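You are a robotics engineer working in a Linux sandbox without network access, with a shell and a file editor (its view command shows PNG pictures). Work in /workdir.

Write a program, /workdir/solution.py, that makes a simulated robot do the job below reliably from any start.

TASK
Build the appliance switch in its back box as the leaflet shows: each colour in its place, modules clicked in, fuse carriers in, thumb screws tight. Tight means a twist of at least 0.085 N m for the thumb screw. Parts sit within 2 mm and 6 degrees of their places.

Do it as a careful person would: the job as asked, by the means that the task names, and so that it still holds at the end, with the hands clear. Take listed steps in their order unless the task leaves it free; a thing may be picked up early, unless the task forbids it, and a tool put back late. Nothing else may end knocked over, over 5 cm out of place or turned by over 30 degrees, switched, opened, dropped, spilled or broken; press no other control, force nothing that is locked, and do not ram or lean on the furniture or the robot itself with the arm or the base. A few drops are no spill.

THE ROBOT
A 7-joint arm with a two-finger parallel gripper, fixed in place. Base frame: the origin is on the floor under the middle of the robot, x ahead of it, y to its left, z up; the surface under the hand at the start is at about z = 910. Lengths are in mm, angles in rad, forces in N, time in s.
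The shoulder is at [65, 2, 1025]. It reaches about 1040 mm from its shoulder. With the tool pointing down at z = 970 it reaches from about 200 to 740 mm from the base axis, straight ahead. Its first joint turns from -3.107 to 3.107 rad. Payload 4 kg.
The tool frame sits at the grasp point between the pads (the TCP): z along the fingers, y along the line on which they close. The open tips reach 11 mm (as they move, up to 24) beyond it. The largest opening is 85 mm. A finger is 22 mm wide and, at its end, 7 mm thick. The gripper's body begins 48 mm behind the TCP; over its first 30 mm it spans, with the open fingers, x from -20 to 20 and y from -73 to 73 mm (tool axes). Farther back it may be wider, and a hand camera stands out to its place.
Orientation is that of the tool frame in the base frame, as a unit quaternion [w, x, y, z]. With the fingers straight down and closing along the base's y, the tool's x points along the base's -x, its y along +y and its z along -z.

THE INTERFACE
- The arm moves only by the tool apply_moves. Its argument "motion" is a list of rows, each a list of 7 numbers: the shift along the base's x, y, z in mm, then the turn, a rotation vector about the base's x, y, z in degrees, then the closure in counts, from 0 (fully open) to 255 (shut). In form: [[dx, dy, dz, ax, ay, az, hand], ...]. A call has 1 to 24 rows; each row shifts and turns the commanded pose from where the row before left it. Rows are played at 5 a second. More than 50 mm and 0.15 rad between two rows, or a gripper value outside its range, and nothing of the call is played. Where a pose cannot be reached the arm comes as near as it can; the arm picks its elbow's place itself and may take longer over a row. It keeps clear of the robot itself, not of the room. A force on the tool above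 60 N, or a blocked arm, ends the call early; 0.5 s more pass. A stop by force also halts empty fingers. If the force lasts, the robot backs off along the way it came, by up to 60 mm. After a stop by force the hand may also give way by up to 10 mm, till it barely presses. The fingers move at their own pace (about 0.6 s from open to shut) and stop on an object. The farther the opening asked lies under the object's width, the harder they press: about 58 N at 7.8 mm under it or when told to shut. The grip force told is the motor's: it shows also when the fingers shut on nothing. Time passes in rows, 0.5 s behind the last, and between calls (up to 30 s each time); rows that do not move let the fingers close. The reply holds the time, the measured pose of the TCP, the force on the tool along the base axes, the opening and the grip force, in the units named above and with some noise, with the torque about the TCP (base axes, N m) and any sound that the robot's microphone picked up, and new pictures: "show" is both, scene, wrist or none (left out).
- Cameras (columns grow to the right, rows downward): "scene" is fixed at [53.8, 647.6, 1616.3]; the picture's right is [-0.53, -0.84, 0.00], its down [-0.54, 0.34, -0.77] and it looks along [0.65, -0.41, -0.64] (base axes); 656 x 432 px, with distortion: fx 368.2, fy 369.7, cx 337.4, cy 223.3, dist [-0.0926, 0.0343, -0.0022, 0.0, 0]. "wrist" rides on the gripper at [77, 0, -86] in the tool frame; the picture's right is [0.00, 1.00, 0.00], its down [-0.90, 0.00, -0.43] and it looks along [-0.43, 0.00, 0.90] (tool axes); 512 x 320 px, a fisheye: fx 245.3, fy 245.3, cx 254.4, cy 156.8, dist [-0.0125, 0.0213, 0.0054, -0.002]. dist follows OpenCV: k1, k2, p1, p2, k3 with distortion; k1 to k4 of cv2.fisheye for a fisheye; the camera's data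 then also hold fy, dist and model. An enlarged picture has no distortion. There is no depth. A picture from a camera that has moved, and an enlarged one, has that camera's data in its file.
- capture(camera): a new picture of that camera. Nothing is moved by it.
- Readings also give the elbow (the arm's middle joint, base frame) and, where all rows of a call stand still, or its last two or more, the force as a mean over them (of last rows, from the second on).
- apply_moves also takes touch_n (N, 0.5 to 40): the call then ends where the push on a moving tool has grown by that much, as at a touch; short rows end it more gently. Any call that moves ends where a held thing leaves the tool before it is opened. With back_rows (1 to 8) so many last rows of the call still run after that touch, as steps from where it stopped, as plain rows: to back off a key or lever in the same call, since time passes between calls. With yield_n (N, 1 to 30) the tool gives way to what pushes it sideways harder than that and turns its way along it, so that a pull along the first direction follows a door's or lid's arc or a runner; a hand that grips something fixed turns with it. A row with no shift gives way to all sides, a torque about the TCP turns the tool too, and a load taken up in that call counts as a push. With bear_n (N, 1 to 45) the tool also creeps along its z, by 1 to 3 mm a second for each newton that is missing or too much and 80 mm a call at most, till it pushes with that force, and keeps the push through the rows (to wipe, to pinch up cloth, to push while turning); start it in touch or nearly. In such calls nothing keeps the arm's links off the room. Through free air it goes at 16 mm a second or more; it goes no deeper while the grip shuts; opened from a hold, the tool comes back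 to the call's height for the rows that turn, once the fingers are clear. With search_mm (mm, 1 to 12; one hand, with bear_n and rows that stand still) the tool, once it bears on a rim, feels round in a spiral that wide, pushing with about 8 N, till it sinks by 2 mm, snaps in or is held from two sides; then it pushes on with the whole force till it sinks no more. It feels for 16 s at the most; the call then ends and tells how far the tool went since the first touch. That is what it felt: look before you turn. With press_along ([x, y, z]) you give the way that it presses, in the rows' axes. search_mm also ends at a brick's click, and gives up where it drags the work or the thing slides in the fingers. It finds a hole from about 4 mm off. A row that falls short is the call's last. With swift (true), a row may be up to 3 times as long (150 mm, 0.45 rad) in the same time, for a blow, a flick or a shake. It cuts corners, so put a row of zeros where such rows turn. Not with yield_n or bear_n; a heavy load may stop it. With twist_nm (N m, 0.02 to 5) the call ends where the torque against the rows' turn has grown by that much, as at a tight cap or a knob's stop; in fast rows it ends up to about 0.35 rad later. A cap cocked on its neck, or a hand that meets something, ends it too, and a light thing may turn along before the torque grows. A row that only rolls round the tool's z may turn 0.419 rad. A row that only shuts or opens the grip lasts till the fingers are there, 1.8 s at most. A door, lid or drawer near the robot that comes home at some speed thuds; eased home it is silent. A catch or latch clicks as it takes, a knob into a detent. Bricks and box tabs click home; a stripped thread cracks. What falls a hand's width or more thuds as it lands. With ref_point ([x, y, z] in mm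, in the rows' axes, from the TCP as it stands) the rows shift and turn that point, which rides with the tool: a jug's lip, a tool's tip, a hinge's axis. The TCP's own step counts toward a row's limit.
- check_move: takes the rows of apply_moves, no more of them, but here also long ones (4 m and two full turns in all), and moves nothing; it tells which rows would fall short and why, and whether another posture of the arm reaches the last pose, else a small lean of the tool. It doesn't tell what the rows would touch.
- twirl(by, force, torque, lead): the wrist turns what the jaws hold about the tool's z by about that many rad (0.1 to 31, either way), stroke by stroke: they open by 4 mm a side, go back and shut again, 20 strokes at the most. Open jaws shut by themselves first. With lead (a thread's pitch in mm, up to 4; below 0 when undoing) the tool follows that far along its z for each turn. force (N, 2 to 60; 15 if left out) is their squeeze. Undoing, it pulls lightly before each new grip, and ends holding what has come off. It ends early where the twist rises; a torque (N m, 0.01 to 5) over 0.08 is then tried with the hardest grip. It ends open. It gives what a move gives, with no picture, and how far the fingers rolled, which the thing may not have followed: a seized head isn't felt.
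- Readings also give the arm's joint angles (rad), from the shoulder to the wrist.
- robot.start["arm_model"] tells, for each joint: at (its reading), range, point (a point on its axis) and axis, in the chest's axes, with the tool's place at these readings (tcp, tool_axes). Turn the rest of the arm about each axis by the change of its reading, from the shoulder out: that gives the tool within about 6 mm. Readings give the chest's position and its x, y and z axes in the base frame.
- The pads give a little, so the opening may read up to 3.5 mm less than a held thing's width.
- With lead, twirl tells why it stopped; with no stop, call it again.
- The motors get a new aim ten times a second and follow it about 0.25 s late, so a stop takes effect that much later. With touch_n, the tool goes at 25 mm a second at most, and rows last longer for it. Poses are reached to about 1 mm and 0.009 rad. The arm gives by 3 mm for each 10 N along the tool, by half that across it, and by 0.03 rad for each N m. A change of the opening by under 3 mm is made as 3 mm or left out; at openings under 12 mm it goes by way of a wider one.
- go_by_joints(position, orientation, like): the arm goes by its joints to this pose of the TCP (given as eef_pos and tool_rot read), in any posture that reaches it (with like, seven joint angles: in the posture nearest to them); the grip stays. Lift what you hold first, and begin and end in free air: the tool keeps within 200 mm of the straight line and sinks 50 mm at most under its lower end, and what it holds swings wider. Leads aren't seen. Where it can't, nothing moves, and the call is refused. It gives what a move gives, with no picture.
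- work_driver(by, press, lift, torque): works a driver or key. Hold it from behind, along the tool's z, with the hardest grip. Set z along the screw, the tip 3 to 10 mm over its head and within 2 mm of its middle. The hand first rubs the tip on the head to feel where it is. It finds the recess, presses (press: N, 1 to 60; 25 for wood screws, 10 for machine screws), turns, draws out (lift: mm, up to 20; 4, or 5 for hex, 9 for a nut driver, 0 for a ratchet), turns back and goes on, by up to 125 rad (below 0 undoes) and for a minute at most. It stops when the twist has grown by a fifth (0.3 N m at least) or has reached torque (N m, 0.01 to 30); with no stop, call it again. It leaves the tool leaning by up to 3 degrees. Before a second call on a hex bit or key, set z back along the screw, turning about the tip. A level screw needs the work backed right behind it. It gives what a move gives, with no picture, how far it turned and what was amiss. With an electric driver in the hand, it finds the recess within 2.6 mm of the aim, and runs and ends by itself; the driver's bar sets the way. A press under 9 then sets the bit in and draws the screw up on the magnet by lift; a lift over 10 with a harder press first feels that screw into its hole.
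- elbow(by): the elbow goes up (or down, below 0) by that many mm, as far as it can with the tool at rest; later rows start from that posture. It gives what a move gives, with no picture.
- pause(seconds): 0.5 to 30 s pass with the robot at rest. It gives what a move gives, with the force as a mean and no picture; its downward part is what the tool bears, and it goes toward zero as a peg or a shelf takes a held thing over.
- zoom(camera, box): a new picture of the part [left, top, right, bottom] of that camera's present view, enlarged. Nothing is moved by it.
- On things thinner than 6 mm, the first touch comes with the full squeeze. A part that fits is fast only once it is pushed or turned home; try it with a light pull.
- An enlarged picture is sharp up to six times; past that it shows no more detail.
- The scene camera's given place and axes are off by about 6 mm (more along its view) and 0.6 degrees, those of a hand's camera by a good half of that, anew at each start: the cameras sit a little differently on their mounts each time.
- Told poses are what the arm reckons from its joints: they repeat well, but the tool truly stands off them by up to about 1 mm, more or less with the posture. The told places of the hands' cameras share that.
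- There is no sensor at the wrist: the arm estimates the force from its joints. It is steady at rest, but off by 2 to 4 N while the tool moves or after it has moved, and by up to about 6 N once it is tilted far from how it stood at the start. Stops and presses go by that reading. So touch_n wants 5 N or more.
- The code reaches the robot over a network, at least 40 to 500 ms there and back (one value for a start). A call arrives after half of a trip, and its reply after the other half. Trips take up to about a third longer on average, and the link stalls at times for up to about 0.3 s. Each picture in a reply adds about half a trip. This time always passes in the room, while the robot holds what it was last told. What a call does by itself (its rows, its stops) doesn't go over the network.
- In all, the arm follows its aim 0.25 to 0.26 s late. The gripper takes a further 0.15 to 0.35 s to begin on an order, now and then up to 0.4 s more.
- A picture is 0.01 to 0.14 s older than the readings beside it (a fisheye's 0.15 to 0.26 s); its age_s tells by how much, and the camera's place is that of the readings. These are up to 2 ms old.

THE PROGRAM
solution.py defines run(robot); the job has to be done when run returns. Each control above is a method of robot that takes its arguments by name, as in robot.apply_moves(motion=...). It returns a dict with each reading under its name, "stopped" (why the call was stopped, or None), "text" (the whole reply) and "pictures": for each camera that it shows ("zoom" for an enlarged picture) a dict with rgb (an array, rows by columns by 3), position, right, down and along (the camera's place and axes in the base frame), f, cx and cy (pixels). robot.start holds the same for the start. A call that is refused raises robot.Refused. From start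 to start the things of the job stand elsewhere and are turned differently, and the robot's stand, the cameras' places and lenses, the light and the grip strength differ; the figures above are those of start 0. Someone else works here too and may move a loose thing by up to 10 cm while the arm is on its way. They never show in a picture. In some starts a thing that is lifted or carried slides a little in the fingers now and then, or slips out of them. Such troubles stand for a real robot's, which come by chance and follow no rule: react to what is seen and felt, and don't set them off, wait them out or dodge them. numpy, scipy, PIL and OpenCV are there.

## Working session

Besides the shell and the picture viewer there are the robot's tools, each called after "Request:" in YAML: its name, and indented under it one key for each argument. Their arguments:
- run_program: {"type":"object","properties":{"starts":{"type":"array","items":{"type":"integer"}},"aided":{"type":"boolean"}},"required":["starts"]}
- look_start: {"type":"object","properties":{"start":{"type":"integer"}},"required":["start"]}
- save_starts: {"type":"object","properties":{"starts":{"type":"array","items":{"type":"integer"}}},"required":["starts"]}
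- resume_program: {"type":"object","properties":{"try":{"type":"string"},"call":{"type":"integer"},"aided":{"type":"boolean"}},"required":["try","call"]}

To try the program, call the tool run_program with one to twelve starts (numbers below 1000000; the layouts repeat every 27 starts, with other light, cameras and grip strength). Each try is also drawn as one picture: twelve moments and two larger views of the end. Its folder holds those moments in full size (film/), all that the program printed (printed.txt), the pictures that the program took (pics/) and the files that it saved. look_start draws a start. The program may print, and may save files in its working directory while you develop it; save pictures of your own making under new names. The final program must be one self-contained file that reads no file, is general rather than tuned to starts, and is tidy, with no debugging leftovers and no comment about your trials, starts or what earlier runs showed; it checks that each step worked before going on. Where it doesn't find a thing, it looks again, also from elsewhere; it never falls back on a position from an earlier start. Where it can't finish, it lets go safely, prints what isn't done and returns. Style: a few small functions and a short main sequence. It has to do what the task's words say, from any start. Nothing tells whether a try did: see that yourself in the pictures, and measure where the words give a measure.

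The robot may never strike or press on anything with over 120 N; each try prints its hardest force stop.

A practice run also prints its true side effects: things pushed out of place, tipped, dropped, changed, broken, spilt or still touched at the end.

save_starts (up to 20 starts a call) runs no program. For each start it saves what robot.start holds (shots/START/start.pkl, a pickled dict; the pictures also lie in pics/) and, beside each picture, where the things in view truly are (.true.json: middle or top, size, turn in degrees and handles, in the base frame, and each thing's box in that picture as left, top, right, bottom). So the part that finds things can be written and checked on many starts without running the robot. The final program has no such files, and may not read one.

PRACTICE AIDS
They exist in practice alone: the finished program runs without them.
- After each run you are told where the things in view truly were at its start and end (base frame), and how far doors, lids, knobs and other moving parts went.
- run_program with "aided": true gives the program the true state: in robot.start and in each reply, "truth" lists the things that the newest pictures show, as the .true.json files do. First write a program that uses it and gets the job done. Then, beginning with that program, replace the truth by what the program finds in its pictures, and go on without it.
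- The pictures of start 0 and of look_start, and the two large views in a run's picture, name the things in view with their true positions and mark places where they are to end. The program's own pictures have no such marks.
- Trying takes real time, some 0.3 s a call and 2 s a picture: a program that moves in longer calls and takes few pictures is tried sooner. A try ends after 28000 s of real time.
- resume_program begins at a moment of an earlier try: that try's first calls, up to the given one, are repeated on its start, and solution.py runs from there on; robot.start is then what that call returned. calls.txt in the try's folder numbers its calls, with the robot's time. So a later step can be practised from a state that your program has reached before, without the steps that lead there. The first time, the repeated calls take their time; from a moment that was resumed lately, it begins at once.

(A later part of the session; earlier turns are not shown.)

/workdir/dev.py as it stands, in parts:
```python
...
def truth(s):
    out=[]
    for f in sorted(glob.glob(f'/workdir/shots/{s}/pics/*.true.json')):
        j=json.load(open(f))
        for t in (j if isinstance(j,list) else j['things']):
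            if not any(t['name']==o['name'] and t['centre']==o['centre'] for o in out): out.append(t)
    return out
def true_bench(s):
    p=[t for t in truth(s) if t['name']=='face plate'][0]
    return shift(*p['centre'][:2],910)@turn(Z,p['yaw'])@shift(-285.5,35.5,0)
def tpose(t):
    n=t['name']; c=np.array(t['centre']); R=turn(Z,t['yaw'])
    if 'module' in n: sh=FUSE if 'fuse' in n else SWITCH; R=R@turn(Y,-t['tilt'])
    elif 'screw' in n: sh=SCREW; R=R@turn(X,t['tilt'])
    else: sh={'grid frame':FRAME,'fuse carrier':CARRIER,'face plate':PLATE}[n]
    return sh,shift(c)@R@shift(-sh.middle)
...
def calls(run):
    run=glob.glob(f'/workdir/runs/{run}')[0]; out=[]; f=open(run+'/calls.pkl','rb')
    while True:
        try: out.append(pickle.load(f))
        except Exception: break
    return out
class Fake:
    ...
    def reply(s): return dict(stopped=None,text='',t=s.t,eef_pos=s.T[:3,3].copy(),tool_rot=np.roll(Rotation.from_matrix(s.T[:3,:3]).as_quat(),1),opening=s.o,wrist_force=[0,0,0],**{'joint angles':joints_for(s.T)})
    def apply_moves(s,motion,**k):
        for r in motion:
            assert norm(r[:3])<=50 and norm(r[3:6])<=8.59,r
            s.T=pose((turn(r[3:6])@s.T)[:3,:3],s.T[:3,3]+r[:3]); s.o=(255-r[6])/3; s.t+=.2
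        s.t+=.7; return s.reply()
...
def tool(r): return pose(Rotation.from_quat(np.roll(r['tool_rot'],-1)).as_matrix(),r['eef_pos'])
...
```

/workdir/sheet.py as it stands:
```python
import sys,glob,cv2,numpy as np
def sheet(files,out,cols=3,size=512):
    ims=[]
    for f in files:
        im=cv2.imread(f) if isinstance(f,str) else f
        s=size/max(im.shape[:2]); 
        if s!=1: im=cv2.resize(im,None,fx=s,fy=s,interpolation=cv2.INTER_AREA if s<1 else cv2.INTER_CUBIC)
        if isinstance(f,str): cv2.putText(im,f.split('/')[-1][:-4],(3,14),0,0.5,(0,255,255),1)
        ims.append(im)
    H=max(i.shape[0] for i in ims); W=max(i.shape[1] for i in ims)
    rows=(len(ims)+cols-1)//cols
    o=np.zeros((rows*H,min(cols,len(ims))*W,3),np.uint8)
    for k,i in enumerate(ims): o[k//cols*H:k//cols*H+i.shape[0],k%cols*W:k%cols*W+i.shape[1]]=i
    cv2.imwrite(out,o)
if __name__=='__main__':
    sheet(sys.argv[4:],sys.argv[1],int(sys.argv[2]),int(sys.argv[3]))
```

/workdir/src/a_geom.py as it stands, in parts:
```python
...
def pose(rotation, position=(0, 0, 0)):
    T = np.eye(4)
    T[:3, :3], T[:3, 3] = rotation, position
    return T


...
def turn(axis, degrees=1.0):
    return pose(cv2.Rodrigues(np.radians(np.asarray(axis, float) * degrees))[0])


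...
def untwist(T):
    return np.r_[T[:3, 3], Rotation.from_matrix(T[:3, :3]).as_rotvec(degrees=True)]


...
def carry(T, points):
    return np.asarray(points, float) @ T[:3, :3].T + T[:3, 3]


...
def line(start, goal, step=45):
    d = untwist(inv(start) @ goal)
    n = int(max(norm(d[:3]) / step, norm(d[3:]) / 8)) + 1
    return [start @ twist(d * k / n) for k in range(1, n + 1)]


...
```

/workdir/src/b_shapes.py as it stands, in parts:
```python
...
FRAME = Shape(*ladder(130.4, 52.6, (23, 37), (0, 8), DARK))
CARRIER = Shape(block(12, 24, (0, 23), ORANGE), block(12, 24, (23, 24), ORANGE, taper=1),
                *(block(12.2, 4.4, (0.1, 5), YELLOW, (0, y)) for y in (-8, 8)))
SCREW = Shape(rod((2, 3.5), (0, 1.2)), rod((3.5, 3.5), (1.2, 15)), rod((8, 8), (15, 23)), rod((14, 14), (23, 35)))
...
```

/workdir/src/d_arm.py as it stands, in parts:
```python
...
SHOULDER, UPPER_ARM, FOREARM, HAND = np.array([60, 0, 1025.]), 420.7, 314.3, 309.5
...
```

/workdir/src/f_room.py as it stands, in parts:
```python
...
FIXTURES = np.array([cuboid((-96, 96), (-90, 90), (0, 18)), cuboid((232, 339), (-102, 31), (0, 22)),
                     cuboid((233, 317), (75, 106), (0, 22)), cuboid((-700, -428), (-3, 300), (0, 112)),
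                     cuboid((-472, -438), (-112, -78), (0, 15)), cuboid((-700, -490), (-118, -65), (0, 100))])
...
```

View /workdir/start0/pics/000_scene.png

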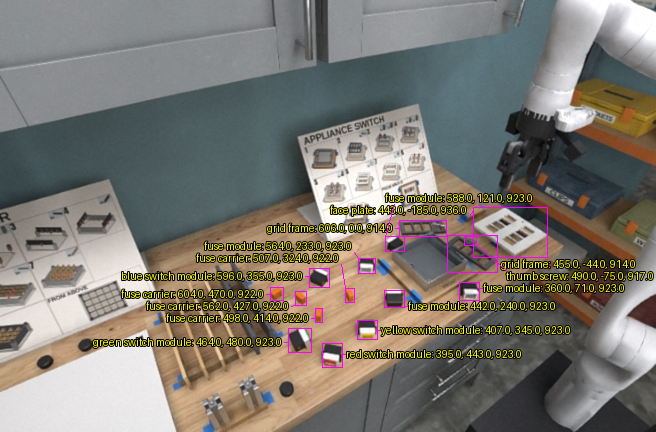

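```bash
cd /workdir && awk -F'[][ ]' '$2>=490 && $2<=575' runs/016_start2/log.txt | grep -v -E "seen|  new" | cut -c1-210 | sed 's/apply_moves/am/' | head -90
```

```text
[490 935s]    . ('am', {}, 17) [497.9, 108.3, 1029.7] F [0.7, 0.5, 0.0] op 32.0 q3 0.56 
[491 935s] in hand [-0.29 -0.07  0.31  0.08 -0.24 -0.08] 0.82
[491 935s] host [ 0.06  0.8   0.2   0.    0.04 -0.04] 0.85
[492 936s]    . ('am', {}, 1) [498.1, 107.9, 1012.8] F [-0.7, -0.9, -0.3] op 32.0 q3 0.56 
[493 938s]    . ('am', {'touch_n': 6}, 2) [498.4, 107.8, 1000.5] F [0.3, -0.5, -2.0] op 32.0 q3 0.56 
[493 938s] touch 12.4 [  0.01  -0.48 -12.4   -0.     0.04   0.31]
[494 939s]    . ('am', {'bear_n': 12, 'press_along': [0, 0, -1]}, 5) [498.2, 107.8, 995.5] F [-0.3, -1.0, 10.2] op 32.0 q3 0.55 
[494 939s] bore 7.4
[495 942s]    . ('am', {'bear_n': 40, 'press_along': [0, 0, -1]}, 12) [498.3, 107.5, 987.3] F [-7.3, -2.1, 39.9] op 32.0 q3 0.55 heard: snap
[495 942s] pushed -0.8 [ 0.27 -0.4   0.8   0.48 -0.29  0.15]
[496 944s]    . ('am', {'bear_n': 2, 'press_along': [0, 0, -1]}, 5) [498.3, 107.5, 987.3] F [1.9, -1.6, 2.8] op 32.0 q3 0.55 
[497 945s]    . ('am', {}, 1) [497.5, 108.2, 986.5] F [-0.4, -0.7, 0.2] op 38.0 q3 0.55 
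[498 947s]    . ('am', {}, 4) [497.9, 107.4, 1046.5] F [0.4, -0.8, 1.2] op 38.0 q3 0.56 
[499 947s] seated fuse module [-0.12  1.22 -0.16 -0.12  0.22 -0.14] 0.94
[499 947s] plan face plate [(0, 2, 3.2), (1, 2, 6.0)] 4
[500 951s]    . ('am', {}, 14) [523.0, -149.6, 1018.7] F [0.2, -2.3, -0.3] op 45.9 q3 0.3 
[502 953s]    . ('am', {}, 1) [523.7, -148.5, 993.1] F [0.1, -1.1, 0.9] op 38.0 q3 0.29 
[503 954s]    . ('am', {}, 1) [524.5, -149.6, 993.5] F [-0.3, -0.3, 0.1] op 38.0 q3 0.29 
[504 955s]    . ('am', {}, 1) [524.3, -149.5, 993.7] F [-0.3, -0.3, 0.1] op 38.0 q3 0.29 
[505 956s]    . ('am', {}, 1) [523.4, -148.9, 992.5] F [-0.7, 0.0, 0.2] op 38.0 q3 0.29 
[506 957s]    . ('am', {}, 1) [524.0, -149.8, 993.7] F [-0.2, -1.0, -0.2] op 38.0 q3 0.29 
[507 959s]    . ('am', {'touch_n': 7}, 2) [523.6, -148.6, 957.8] F [-1.4, -1.0, 1.7] op 38.0 q3 0.28 
[507 959s] take face plate 33.4 left 0.87 [-0.17 -0.76  0.39 -0.29  0.02 -0.05]
[508 960s]    . ('am', {}, 1) [523.8, -148.3, 958.6] F [-1.5, -0.7, 3.5] op 32.7 q3 0.28 
[509 962s]    . ('am', {}, 5) [523.9, -150.1, 1002.9] F [0.2, -1.6, -0.8] op 32.7 q3 0.29 
[510 966s]    . ('am', {}, 14) [558.3, 135.5, 1023.2] F [-0.2, -2.6, -1.1] op 32.7 q3 0.21 
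[511 966s] in hand [ 0.56 -0.08  0.01  0.13  0.53 -0.1 ] 0.77
[511 966s] host [ 0.05 -0.24  0.19  0.04  0.01  0.03] 0.71
[512 967s]    . ('am', {}, 1) [559.4, 135.1, 1007.4] F [0.0, -1.9, -0.9] op 32.7 q3 0.21 
[513 968s]    . ('am', {}, 1) [558.3, 135.3, 1007.0] F [0.2, -1.5, -0.9] op 32.7 q3 0.21 
[514 969s]    . ('am', {'touch_n': 6}, 2) [559.1, 135.4, 997.5] F [-0.3, -1.8, 0.2] op 32.7 q3 0.2 
[514 969s] touch 10.82 [  0.47  -0.06 -10.82   0.     0.03   0.22]
[515 971s]    . ('am', {'bear_n': 2, 'press_along': [0, 0, -1]}, 5) [558.1, 135.7, 997.6] F [0.9, -1.7, 0.3] op 32.7 q3 0.2 
[516 972s]    . ('am', {}, 1) [557.9, 135.9, 996.7] F [0.7, -1.0, 1.4] op 38.0 q3 0.2 
[517 974s]    . ('am', {}, 4) [559.1, 135.2, 1056.9] F [-0.9, -1.3, -1.0] op 38.0 q3 0.21 
[518 974s] seated face plate [-0.18 -0.78 10.86 -0.23  0.02 -0.33] 0.8
[518 974s] plan thumb screw [(0, 6, 1.7), (56, 6, 1.3), (56, 0, 1.5), (7, 0, 2.4)] 112
[518 974s] TROUBLE there is no free way
[519 976s]    . ('am', {}, 1) [558.8, 135.3, 1060.3] F [-0.9, -1.3, -0.9] op 27.1 q3 0.21 
[519 976s] plan thumb screw [(0, 6, 1.7), (56, 6, 1.3), (56, 0, 1.5), (7, 0, 2.4)] 112
[519 976s] TROUBLE there is no free way
[520 977s]    . ('am', {}, 1) [558.8, 135.3, 1060.3] F [-0.8, -1.3, -0.8] op 27.1 q3 0.21 
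[520 977s] plan thumb screw [(0, 9, 1.9), (68, 9, 1.2), (68, 0, 1.5), (7, 0, 2.4)] 156
[521 980s]    . ('am', {}, 9) [408.0, -104.8, 997.3] F [0.7, -0.4, 1.5] op 27.1 q3 0.3 
[523 982s]    . ('am', {}, 1) [408.5, -104.6, 970.8] F [0.7, -0.3, -0.1] op 24.1 q3 0.3 
[524 983s]    . ('am', {}, 1) [408.1, -105.1, 970.7] F [0.6, -1.1, 0.2] op 24.1 q3 0.3 
[525 984s]    . ('am', {}, 1) [408.8, -104.2, 972.2] F [0.2, -1.2, 0.0] op 24.1 q3 0.3 
[526 985s]    . ('am', {}, 1) [407.5, -104.1, 971.3] F [-0.2, -1.1, 0.7] op 24.1 q3 0.3 
[527 986s]    . ('am', {}, 1) [408.5, -104.7, 971.7] F [-0.2, -1.4, 0.4] op 24.1 q3 0.3 
[528 988s]    . ('am', {'touch_n': 7}, 2) [408.1, -104.6, 935.7] F [-0.1, -2.7, 0.4] op 24.1 q3 0.29 
[528 988s] take thumb screw 14 left 0.59 [-0.06 -0.09  0.58  0.35  0.14 -0.1 ]
[529 989s]    . ('am', {}, 1) [408.0, -104.5, 935.8] F [-0.1, -2.8, 0.5] op 13.5 q3 0.29 
[530 991s]    . ('am', {}, 5) [408.2, -105.9, 981.1] F [-1.2, -1.6, 1.0] op 13.5 q3 0.29 
[531 996s]    . ('am', {}, 19) [474.3, 379.5, 965.6] F [-0.5, -3.2, -0.5] op 13.5 q3 0.5 
[532 998s]    . ('am', {'touch_n': 6}, 2) [473.7, 379.7, 935.9] F [-0.6, -2.6, 1.1] op 13.5 q3 0.49 
[532 998s] put down thumb screw 0.14 [-255.15  -68.76    7.07   52.35   90.76   90.76]
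[533 999s]    . ('am', {}, 1) [473.8, 379.6, 935.8] F [-0.2, -2.4, 0.6] op 27.1 q3 0.49 
[534 1001s]    . ('am', {}, 4) [473.7, 379.1, 996.5] F [-0.5, -1.8, 1.0] op 27.1 q3 0.5 
[534 1001s] plan thumb screw [(0, 0, 1.5), (7, 0, 2.4)] 15
[535 1006s]    . ('am', {}, 24) [497.7, 337.2, 979.2] F [1.0, 0.6, 0.0] op 27.1 q3 -0.47 
[536 1008s]    . ('am', {}, 3) [499.1, 335.4, 978.0] F [0.7, -0.8, 0.6] op 27.1 q3 -0.51 
[538 1010s]    . ('am', {}, 1) [490.4, 349.8, 961.7] F [0.9, -1.2, 1.1] op 27.1 q3 -0.52 
[539 1010s]    . ('am', {}, 1) [490.1, 350.1, 962.3] F [0.6, -1.2, 0.7] op 27.1 q3 -0.52 
[540 1011s]    . ('am', {}, 1) [490.5, 350.5, 961.7] F [0.4, -1.6, 0.8] op 27.1 q3 -0.52 
[541 1012s]    . ('am', {}, 1) [490.9, 350.0, 961.8] F [0.3, -1.2, 1.0] op 27.1 q3 -0.52 
[542 1013s]    . ('am', {}, 1) [490.2, 350.4, 961.6] F [0.6, -1.5, 1.8] op 27.1 q3 -0.52 
[543 1015s]    . ('am', {'touch_n': 7}, 2) [478.2, 371.5, 936.4] F [2.2, 0.4, 0.8] op 27.1 q3 -0.52 
[543 1015s] take thumb screw 14 left 0.62 [-0.52 -0.1   0.31  0.08 -0.11 -0.08]
[544 1017s]    . ('am', {}, 1) [478.4, 371.3, 936.8] F [2.2, 0.4, 1.1] op 13.9 q3 -0.52 
[545 1018s]    . ('am', {}, 5) [478.0, 371.9, 981.8] F [1.0, 1.6, -0.4] op 13.9 q3 -0.51 
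[546 1022s]    . ('am', {}, 15) [519.2, 227.0, 1027.8] F [-1.0, -2.8, 2.1] op 13.9 q3 0.02 
[547 1022s] in hand [ 0.84 -0.01  0.48  0.01  0.54 -0.01] 0.58
[547 1022s] host [-1.68 -0.33 -0.02  0.07  0.04  0.07] 0.19
[548 1023s]    . ('am', {}, 1) [518.2, 224.9, 1009.9] F [-1.1, -2.5, 2.3] op 13.9 q3 0.02 
[549 1024s]    . ('am', {}, 1) [518.8, 226.5, 1010.6] F [-0.3, -2.7, 1.6] op 13.9 q3 0.02 
[550 1025s]    . ('am', {}, 1) [518.3, 226.4, 1010.7] F [-0.8, -2.3, 1.5] op 13.9 q3 0.03 
[551 1026s]    . ('am', {}, 1) [518.2, 226.5, 1010.6] F [-0.5, -2.2, 1.2] op 13.9 q3 0.02 
[552 1027s]    . ('am', {}, 1) [519.2, 226.3, 1010.6] F [-0.8, -2.3, 1.2] op 13.9 q3 0.03 
[553 1029s]    . ('am', {'touch_n': 6}, 2) [518.4, 227.2, 996.2] F [-0.2, -3.4, 2.5] op 13.9 q3 0.02 
[553 1029s] touch 3.74 [-2.05  0.2  -3.26  0.04 -0.14  0.13]
[554 1030s]    . ('am', {'bear_n': 2, 'press_along': [0, 0, -1]}, 5) [518.4, 227.2, 996.2] F [-0.1, -3.4, 1.9] op 13.9 q3 0.02 
[555 1032s]    . ('am', {}, 1) [518.2, 226.3, 996.1] F [-0.2, -2.9, 1.7] op 20.5 q3 0.02 
[556 1033s]    . ('am', {}, 4) [497.1, 264.1, 1037.9] F [-0.3, -3.1, 2.1] op 20.5 q3 0.01 
[557 1037s]    . ('am', {}, 15) [528.4, 208.9, 1050.4] F [-1.4, -1.5, 0.5] op 25.7 q3 0.14 
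[558 1037s] screw stands [ 0.27 -0.41  4.44 -0.49  0.82  0.  ] 0.68
[559 1038s]    . ('am', {}, 1) [528.1, 210.1, 1023.1] F [-0.5, -2.7, 0.7] op 25.7 q3 0.14 
[560 1039s]    . ('am', {}, 1) [528.2, 209.9, 1024.5] F [-0.7, -2.3, 0.8] op 25.7 q3 0.14 
[561 1040s]    . ('am', {}, 1) [528.7, 209.9, 1024.4] F [-0.2, -2.2, 0.6] op 25.7 q3 0.14 
[562 1041s]    . ('am', {}, 1) [528.6, 209.4, 1024.1] F [0.2, -1.8, 0.4] op 25.7 q3 0.14 
[563 1042s]    . ('am', {}, 1) [527.1, 209.6, 1024.0] F [0.4, -1.6, 0.4] op 25.7 q3 0.14 
```

```bash
cd /workdir && grep -E "TROUBLE|in hand|host|touch |bore|searched|pushed|seated|put down" runs/016_start2/log.txt | grep -v "\]    \." | cut -c1-110 | head -90
```

```text
[59 131s] in hand [ 0.23 -0.11 -0.07  0.17  0.04 -0.13] 0.87
[59 131s] host [ 0.06  0.35 -0.1  -0.02  0.    0.02] 0.68
[63 136s] touch -0.2 [ 0.29  0.12  0.2  -0.06  0.06  0.19]
[64 139s] pushed -0.5 [ 0.39  0.62  0.5  -0.06  0.41 -0.04]
[68 143s] seated grid frame [ 0.63  0.45 -0.42 -0.21 -0.02 -0.12] 0.93
[68 143s] TROUBLE there is no free way
[81 166s] in hand [-0.17 -0.08  0.27 -0.08 -0.1   0.2 ] 0.88
[81 166s] host [-0.08  0.03 -0.01 -0.05 -0.01  0.09] 0.72
[87 172s] touch 6.73 [-0.06 -0.23 -6.73  0.27  0.06  0.01]
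[88 174s] bore -0.47
[89 177s] pushed -0.87 [ 0.34 -0.52  0.87  0.27  0.41  0.12]
[93 182s] seated grid frame [-0.31  0.04 -0.16 -0.14  0.27  0.06] 0.86
[105 207s] put down red switch -0.59 [ 162.24  120.     12.94 -120.77   -0.05 -133.42]
[120 235s] put down red switch -0.2 [-240.    -80.     22.     -0.     -0.   -119.95]
[132 258s] in hand [-0.23 -0.07  0.89 -0.01  0.22  0.02] 0.76
[132 258s] host [ 0.62  0.74 -0.17  0.    0.   -0.09] 0.85
[134 261s] touch 11.53 [ -0.74  -0.25 -11.53   0.07  -0.18  -0.12]
[135 262s] bore 6.93
[136 266s] pushed -1.07 [-0.79 -0.44  1.07  0.88 -0.18 -0.12]
[140 270s] seated red switch [-0.1   1.45 -0.24 -0.02 -0.1   0.04] 0.85
[150 296s] put down blue switch -0.29 [-161.94  -81.12   12.94   22.07  -82.21   24.38]
[161 320s] put down blue switch -0.13 [160.   100.    22.    -0.    -0.   -29.95]
[177 350s] in hand [-0.45 -0.04  0.69 -0.14 -0.21  0.08] 0.71
[177 350s] host [ 0.31  0.75 -0.03  0.    0.01 -0.02] 0.82
[179 353s] touch 13.35 [ -0.39  -0.06 -13.35   0.18  -0.04   0.09]
[180 355s] bore 7.95
[181 358s] pushed -0.85 [-0.44 -0.52  0.85  0.43 -0.12  0.01]
[185 362s] seated blue switch [ 0.15  1.47 -0.28 -0.08 -0.11 -0.03] 0.84
[197 387s] put down green switch -0.19 [160.   100.    22.    -0.     0.     0.05]
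[213 416s] in hand [-0.54 -0.09  0.88  0.1   0.03 -0.08] 0.76
[213 416s] host [-0.44 -0.01 -0.06  0.    0.    0.09] 0.88
[215 419s] touch 14.16 [  0.42  -0.63 -14.16  -0.14  -0.05  -0.04]
[216 421s] bore 8.16
[217 424s] pushed -1.04 [ 0.43 -1.46  1.04  0.75 -0.62 -0.04]
[221 428s] seated green switch [-0.35  1.19 -0.15 -0.1  -0.16 -0.06] 0.86
[233 451s] put down yellow switch -0.52 [-161.94  -41.12   12.94   22.07  -82.21   24.38]
[246 469s] TROUBLE the move was stopped: stopped in row 5: the held thing left the tool; the commanded pose is
[251 481s] TROUBLE the yellow switch is not where it was
[268 520s] put down yellow switch -0.5 [-160.    -40.     22.     -0.     -0.    -89.95]
[283 547s] in hand [1.48 0.6  0.54 0.19 4.2  0.08] 0.47
[283 547s] host [-0.12  0.71 -0.08  0.    0.01 -0.01] 0.84
[289 552s] touch 26.88 [ -2.79   0.34 -26.74  -0.07   0.39  -0.22]
[290 554s] bore 26.78
[291 559s] searched 18.98 [  1.58   0.31 -19.14  -0.46   0.96   0.04]
[292 562s] pushed 3.08 [ 0.95  0.16 -3.15  0.26  0.23 -0.07]
[293 563s] TROUBLE the yellow switch does not go in
[296 571s] put down yellow switch 2.6 [-160.    -60.     22.     -0.      0.     90.05]
[308 589s] in hand [-0.16 -0.06  0.63  0.07 -0.14 -0.03] 0.69
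[308 589s] host [ 0.26  1.08  0.05  0.    0.04 -0.02] 0.86
[314 595s] touch 14.63 [ -0.26  -0.08 -14.63  -0.09  -0.1   -0.26]
[315 597s] bore 13.73
[316 600s] pushed -0.57 [-0.08 -0.2   0.57  0.56 -0.26 -0.26]
[320 605s] seated yellow switch [-0.02  1.58 -0.17 -0.03 -0.09  0.04] 0.84
[320 605s] TROUBLE there is no free way
[321 608s] TROUBLE there is no free way
[336 642s] put down fuse module -0.32 [-160.     40.     22.     -0.     -0.   -119.95]
[350 670s] in hand [-0.34 -0.07  0.33  0.08  0.01 -0.1 ] 0.78
[350 670s] host [ 0.31  0.68 -0.13 -0.   -0.01  0.06] 0.75
[355 676s] touch 14.04 [ -0.33  -0.17 -14.04   0.08   0.01   0.08]
[356 678s] bore 7.74
[357 681s] pushed -0.76 [-0.13 -0.49  0.76  0.72 -0.48  0.08]
[361 685s] seated fuse module [ 0.12  1.49 -0.02 -0.12  0.07  0.02] 0.88
[361 685s] TROUBLE there is no free way
[373 714s] put down fuse module -0.6 [-161.99   36.55   12.94   43.85  -75.87   48.44]
[385 740s] put down fuse module 0.2 [-160.     40.     22.     -0.     -0.   -119.95]
[397 767s] in hand [ 0.18 -0.09  0.35  0.1   0.27 -0.07] 0.82
[397 767s] host [ 0.02  0.78 -0.13 -0.   -0.01 -0.02] 0.9
[403 773s] touch 11.57 [ -0.12  -0.51 -11.57   0.02   0.18   0.02]
[404 775s] bore 6.87
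[405 778s] pushed -0.43 [ 0.13 -0.63  0.43  0.59 -0.39 -0.14]
[409 782s] seated fuse module [ 0.05  1.29 -0.37 -0.06  0.19 -0.  ] 0.97
[422 811s] put down fuse module -0.71 [-160.     40.     22.     -0.     -0.   -119.95]
[435 839s] in hand [-0.22 -0.04  0.53 -0.07  0.03  0.09] 0.82
[435 839s] host [ 0.08  0.83 -0.12  0.    0.    0.  ] 0.79
[441 845s] touch 12.99 [ -0.12  -0.   -12.99   0.17   0.11   0.12]
[442 847s] bore 7.69
[443 850s] pushed -0.31 [-0.02 -0.58  0.31  0.41 -0.13  0.21]
[447 855s] seated fuse module [ 0.06  1.32 -0.19 -0.1   0.14 -0.13] 0.9
[460 878s] put down fuse module -0.49 [-163.45  -61.99   12.94   22.07  -82.21   24.38]
[475 904s] put down fuse module 0.39 [-200.      0.     22.     -0.     -0.    -89.95]
[491 935s] in hand [-0.29 -0.07  0.31  0.08 -0.24 -0.08] 0.82
[491 935s] host [ 0.06  0.8   0.2   0.    0.04 -0.04] 0.85
[493 938s] touch 12.4 [  0.01  -0.48 -12.4   -0.     0.04   0.31]
[494 939s] bore 7.4
[495 942s] pushed -0.8 [ 0.27 -0.4   0.8   0.48 -0.29  0.15]
[499 947s] seated fuse module [-0.12  1.22 -0.16 -0.12  0.22 -0.14] 0.94
[511 966s] in hand [ 0.56 -0.08  0.01  0.13  0.53 -0.1 ] 0.77
[511 966s] host [ 0.05 -0.24  0.19  0.04  0.01  0.03] 0.71
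[514 969s] touch 10.82 [  0.47  -0.06 -10.82   0.     0.03   0.22]
[518 974s] seated face plate [-0.18 -0.78 10.86 -0.23  0.02 -0.33] 0.8
```

```bash
cd /workdir && cat > /tmp/e1.py <<'E'
from dev import *
C=calls('016_start2')
cmd=tool(C[0][3])
for n,name,kw,r in C[1:]:
    if name=='apply_moves' and 493<=n<=565:
        pass
    if name=='apply_moves':
        rows=np.array(kw['motion'])
        for row in rows: cmd=pose((turn(row[3:6])@cmd)[:3,:3],cmd[:3,3]+row[:3])
        T=tool(r); e=(T-cmd)[:3,3]
        opts={k:v for k,v in kw.items() if k!='motion'}
        if 499<=n<=565: print(n,len(rows),'step',rows[-1,:3].round(1),'err',e.round(1),'rot',untwist(inv(cmd)@T)[3:].round(2),list(opts)[:1],(r['stopped'] or '')[:150])
        if r['stopped'] or 'bear_n' in kw: cmd=T
    elif 'eef_pos' in r and name!='zoom': cmd=tool(r)
print([r['text'] for n,name,kw,r in C if n==246][0][:900])
E
python3 /tmp/e1.py | cut -c1-200
```

```text
500 14 step [0. 0. 0.] err [-1.2 -0.2 -0.7] rot [-0.38  0.03 -0.02] [] 
502 1 step [  0.9   0.3 -25.5] err [-1.3  0.7 -0.8] rot [-0.1   0.17 -0.07] [] 
503 1 step [ 0.1 -0.6  0.1] err [-0.7  0.1 -0.5] rot [-0.36  0.15 -0.11] [] 
504 1 step [-0.4  0.2 -0.2] err [-0.4  0.  -0.1] rot [-0.6   0.17 -0.14] [] 
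505 1 step [-0.3  0.1 -0.4] err [-1.   0.5 -0.9] rot [-0.8   0.19 -0.18] [] 
506 1 step [ 0.3 -0.3  0.5] err [-0.7 -0.1 -0.2] rot [-0.43  0.43 -0.22] [] 
507 2 step [ -0.1   0.2 -17.8] err [-0.9  0.7 -0.6] rot [-0.72  0.46 -0.26] ['touch_n'] 
508 1 step [0. 0. 0.] err [-0.7  1.   0.2] rot [-0.6  -0.   -0.26] [] 
509 5 step [ 0.  0. 15.] err [-0.6  0.2 -0.1] rot [-0.55  0.37 -0.32] [] 
510 14 step [0. 0. 0.] err [-1.4  0.3 -1.1] rot [-0.43  0.48 -0.37] [] 
512 1 step [  0.2  -0.2 -16. ] err [-0.6  0.1 -0.9] rot [-0.43  0.4  -0.15] [] 
513 1 step [-0.6  0.2 -0.2] err [-1.1  0.1 -1.1] rot [-0.43  0.34  0.01] [] 
514 2 step [  0.1   0.  -11.2] err [-0.5  0.2 11.7] rot [-0.42  0.37  0.23] ['touch_n'] stopped in row 2: the force on the tool changed by as much as was asked; the commanded pose now lies on the row'
515 5 step [0. 0. 0.] err [-1.   0.3  0.1] rot [ 0.   -0.    0.11] ['bear_n'] 
516 1 step [0. 0. 0.] err [-0.2  0.2 -0.9] rot [-0.    0.   -0.11] [] 
517 4 step [ 0.1  0.  15. ] err [ 0.5 -0.6 -0.7] rot [-0. -0. -0.] [] 
519 1 step [ 0.  -0.   3.7] err [ 0.2 -0.5 -1. ] rot [-0. -0. -0.] [] 
520 1 step [ 0.  -0.   0.3] err [ 0.2 -0.5 -1.3] rot [-0. -0. -0.] [] 
521 9 step [0. 0. 0.] err [ 0.2 -0.5 -0.3] rot [ 0.03 -0.32 -0.48] [] 
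523 1 step [  0.2   0.1 -26. ] err [ 0.5 -0.4 -0.7] rot [-0.2  -0.2  -0.58] [] 
524 1 step [-0.2 -0.1  0.3] err [ 0.4 -0.9 -1.2] rot [-0.02  0.12 -0.19] [] 
525 1 step [0.  0.3 0.4] err [ 1.  -0.3 -0.1] rot [ 0.19 -0.2  -0.17] [] 
526 1 step [-0.4 -0.3 -0.6] err [ 0.2  0.2 -0.3] rot [-0.1  -0.25 -0.31] [] 
527 1 step [ 0.5 -0.4 -0. ] err [ 0.7 -0.   0.1] rot [-0.25 -0.33 -0.38] [] 
528 2 step [ -0.2   0.  -17.7] err [ 0.6  0.1 -0.5] rot [ 0.1  -0.19 -0.48] ['touch_n'] 
529 1 step [0. 0. 0.] err [ 0.5  0.2 -0.4] rot [ 0.1  -0.19 -0.48] [] 
530 5 step [ 0.  0. 15.] err [ 0.6 -1.1 -0.6] rot [-0.12 -0.31 -0.58] [] 
531 19 step [0. 0. 0.] err [ 0.8 -1.3 -0.7] rot [-0.02 -0.37 -0.48] [] 
532 2 step [ -0.1   0.1 -16.9] err [ 0.5 -1.3  3.4] rot [-0.02 -0.37 -0.38] ['touch_n'] stopped in row 2: the force on the tool changed by as much as was asked; the commanded pose now lies on the row'
533 1 step [0. 0. 0.] err [ 0.1 -0.1 -0.1] rot [ 0.  0. -0.] [] 
534 4 step [ 0.  0. 15.] err [-0.  -0.6  0.6] rot [0.06 0.1  0.06] [] 
535 24 step [ 1.  -1.8 -0.7] err [-1.2 -0.  -0.3] rot [-0.06  0.29  0.12] [] 
536 3 step [0. 0. 0.] err [-0.8 -0.1 -0.8] rot [0.21 0.25 0.02] [] 
538 1 step [ -8.6  14.8 -16.2] err [-0.9 -0.5 -0.9] rot [0.19 0.41 0.24] [] 
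539 1 step [0.1 0.3 0. ] err [-1.3 -0.5 -0.3] rot [-0.14  0.04  0.13] [] 
540 1 step [ 0.3  0.1 -0.4] err [-1.1 -0.2 -0.6] rot [ 0.28  0.35 -0.05] [] 
541 1 step [-0.  -0.2  0. ] err [-0.7 -0.5 -0.5] rot [0.07 0.33 0.29] [] 
542 1 step [-0.3  0.2 -0. ] err [-1.1 -0.2 -0.7] rot [0.06 0.13 0.01] [] 
543 2 step [ -6.   10.6 -12.3] err [-1.2 -0.4 -1.3] rot [ 0.15  0.02 -0.07] ['touch_n'] 
544 1 step [0. 0. 0.] err [-1.  -0.6 -0.9] rot [ 0.15  0.02 -0.07] [] 
545 5 step [ 0.  0. 15.] err [-1.2 -0.4 -1. ] rot [0.33 0.2  0.06] [] 
546 15 step [0. 0. 0.] err [-0.6  0.2  0.1] rot [-0.09  0.07  0.09] [] 
548 1 step [ -0.5  -0.7 -17.3] err [-1.1 -1.2 -0.5] rot [-0.21  0.21 -0.22] [] 
549 1 step [0.3 1.  0.4] err [-0.8 -0.6 -0.2] rot [0.08 0.39 0.06] [] 
550 1 step [-0.1 -0.1 -0.1] err [-1.2 -0.6  0. ] rot [-0.06  0.11  0.01] [] 
551 1 step [ 0.3 -0.  -0.2] err [-1.6 -0.4  0.1] rot [0.03 0.17 0.06] [] 
552 1 step [ 0.3 -0.1 -0.1] err [-0.9 -0.5  0.2] rot [0.08 0.16 0.09] [] 
553 2 step [ -0.3   0.  -10.1] err [-1.2  0.4  5.9] rot [0.13 0.03 0.22] ['touch_n'] stopped in row 2: the force on the tool changed by as much as was asked; the commanded pose now lies on the row's l
554 5 step [0. 0. 0.] err [0. 0. 0.] rot [-0.  0. -0.] ['bear_n'] 
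555 1 step [0. 0. 0.] err [-0.2 -0.9 -0.1] rot [-0.  0. -0.] [] 
556 4 step [-5.3  9.3 10.5] err [ 0.1 -0.3 -0.2] rot [-0.15  0.07 -0.11] [] 
557 15 step [0. 0. 0.] err [ 0.3 -1.2  1.1] rot [-0.1   0.32 -0.42] [] 
559 1 step [ -0.2   0.9 -26.3] err [ 0.2 -0.9  0.1] rot [-0.01 -0.01 -0.13] [] 
560 1 step [ 0.1 -0.2  0.7] err [ 0.2 -0.8  0.8] rot [ 0.02 -0.14  0.08] [] 
561 1 step [ 0.  -0.1 -0.3] err [ 0.7 -0.7  1. ] rot [-0.28  0.09 -0.33] [] 
562 1 step [-0.3 -0.1 -0.2] err [ 1.  -1.1  0.9] rot [-0.13 -0.18  0.17] [] 
563 1 step [-0.3  0.3 -0. ] err [-0.3 -1.2  0.8] rot [-0.16  0.36 -0.16] [] 
564 1 step [  1.1   0.2 -14.9] err [ 0.5 -0.6  0.7] rot [-0.02  0.28 -0.48] ['touch_n'] 
t: 469.4
eef_pos: [482.2, 318.7, 1010.2]
tool_rot: [0.333, 0.609, 0.713, -0.093]
wrist_force: [-1.1, -1.1, 0.2]
moment: [0.1, -0.38, 0.18]
opening: 33.3
grip_force: 0.8
joint angles: [0.892, 0.731, -0.218, 1.159, 0.756, 1.644, 0.553]
elbow: [239.9, 215.2, 1339.0]
joints allow a turn about the tool's z of: [4.712, -2.618]
chest position: [-0.2, 0.0, 1024.8]
chest axes: [[1.0, 0.0, 0.0], [0.0, 1.0, 0.0], [0.0, 0.0, 1.0]]
stopped in row 5: the held thing left the tool; the commanded pose is now the measured one
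```

```bash
cd /workdir && cat /tmp/p1.py | head -30; cat > /tmp/e2.py <<'E'
from dev import *
im=np.full((900,1700,3),255,np.uint8)
P=lambda p:(int(900+p[0]*1.8),int(620-p[1]*1.8))
for C in FIXTURES: cv2.rectangle(im,P(C[:3,3]-np.diag(C)[:3]),P(C[:3,3]+np.diag(C)[:3]),(0,0,0),1)
for s in range(14):
    B=true_bench(s); sh=carry(inv(B),SHOULDER); print(s,untwist(B)[[0,1,5]].round(),'shoulder',sh.round(),len(truth(s)),end=' | ')
    for t in truth(s):
        if t['name']=='face plate': continue
        shape,T=tpose(t); T=inv(B)@T
        col={FRAME:(90,90,90),CARRIER:(0,140,255),SCREW:(255,0,255)}.get(shape,(0,160,0))
        cv2.polylines(im,[cv2.convexHull(np.array([P(p) for p in carry(T,shape.corners)]))],True,col,1)
cv2.line(im,P((-500,-140)),P((395,-140)),(0,0,255),1)
cv2.imwrite('v/a.png',cv2.resize(im,None,fx=.7,fy=.7,interpolation=cv2.INTER_AREA))
E
python3 /tmp/e2.py
```

```text
from dev import *
import dev
def setup(s):
    cell=Cell(Fake(s)); cell.bench=B=true_bench(s); cell.parts=[Part(BOXES,B,True)]
    cell.leaflet=shift(0,290,0)@LEAFLET_LEAN@cuboid((-222,222),(-6,40),(0,312))
    for t in truth(s):
        n=t['name']
        k=[k for k,_ in STEPS if k.name in n]
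        if not k: continue
        sh,T=tpose(t); k=k[0]
        if k is SCREWS:
            pass
        T=shift(0,0,B[2,3]+(22 if k is PLATES else 0)-carry(T,sh.corners)[:,2].min())@T
        cell.parts.append(Part(k,T))
    return cell
if __name__=='__main__':
  for s in map(int,sys.argv[1:]):
    cell=setup(s); out=[]; t0=time.time(); worst=0
    for kind,seat in STEPS:
        seat=cell.bench@seat; c=[p for p in cell.loose if p.kind is kind]
        if not c: out.append('-'); continue
        part=c[0]; hops=''
        try:
            for _ in range(5):
                t=time.time(); g,T,last=plan(cell,part,seat); worst=max(worst,time.time()-t)
                tool=part.T@g.T; w=way_out(cell,part,tool)
                hops+=f"{g.width:.0f}/{np.degrees(np.arccos(-tool[2,2])):.0f}>{np.degrees(np.arccos(-(T@g.T)[2,2].clip(-1))):.0f}"+('' if w and len(w)==5 else 'S' if w else 'X')+' '
                part.T=T
                if last: break
        except Trouble: hops+='FAIL'
0 [478. 100. -90.] shoulder [ 100. -418.  115.] 16 | 1 [578. 100. -90.] shoulder [ 100. -518.  115.] 16 | 2 [528. 150. -90.] shoulder [ 150. -468.  115.] 16 | 3 [ 374. -302. -135.] shoulder [   8. -436.  115.] 16 | 4 [528. 150. -90.] shoulder [ 150. -468.  115.] 16 | 5 [578.   0. -90.] shoulder [   0. -518.  115.] 16 | 6 [578. -50. -90.] shoulder [ -50. -518.  115.] 16 | 7 [378. 250. -90.] shoulder [ 250. -318.  115.] 16 | 8 [578.   0. -90.] shoulder [   0. -518.  115.] 16 | 9 [578.   0. -90.] shoulder [   0. -518.  115.] 16 | 10 [373. 303. -45.] shoulder [  -7. -436.  115.] 16 | 11 [578.   0. -90.] shoulder [   0. -518.  115.] 16 | 12 [528. 100. -90.] shoulder [ 100. -468.  115.] 16 | 13 [578.   0. -90.] shoulder [   0. -518.  115.] 16 | 
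```

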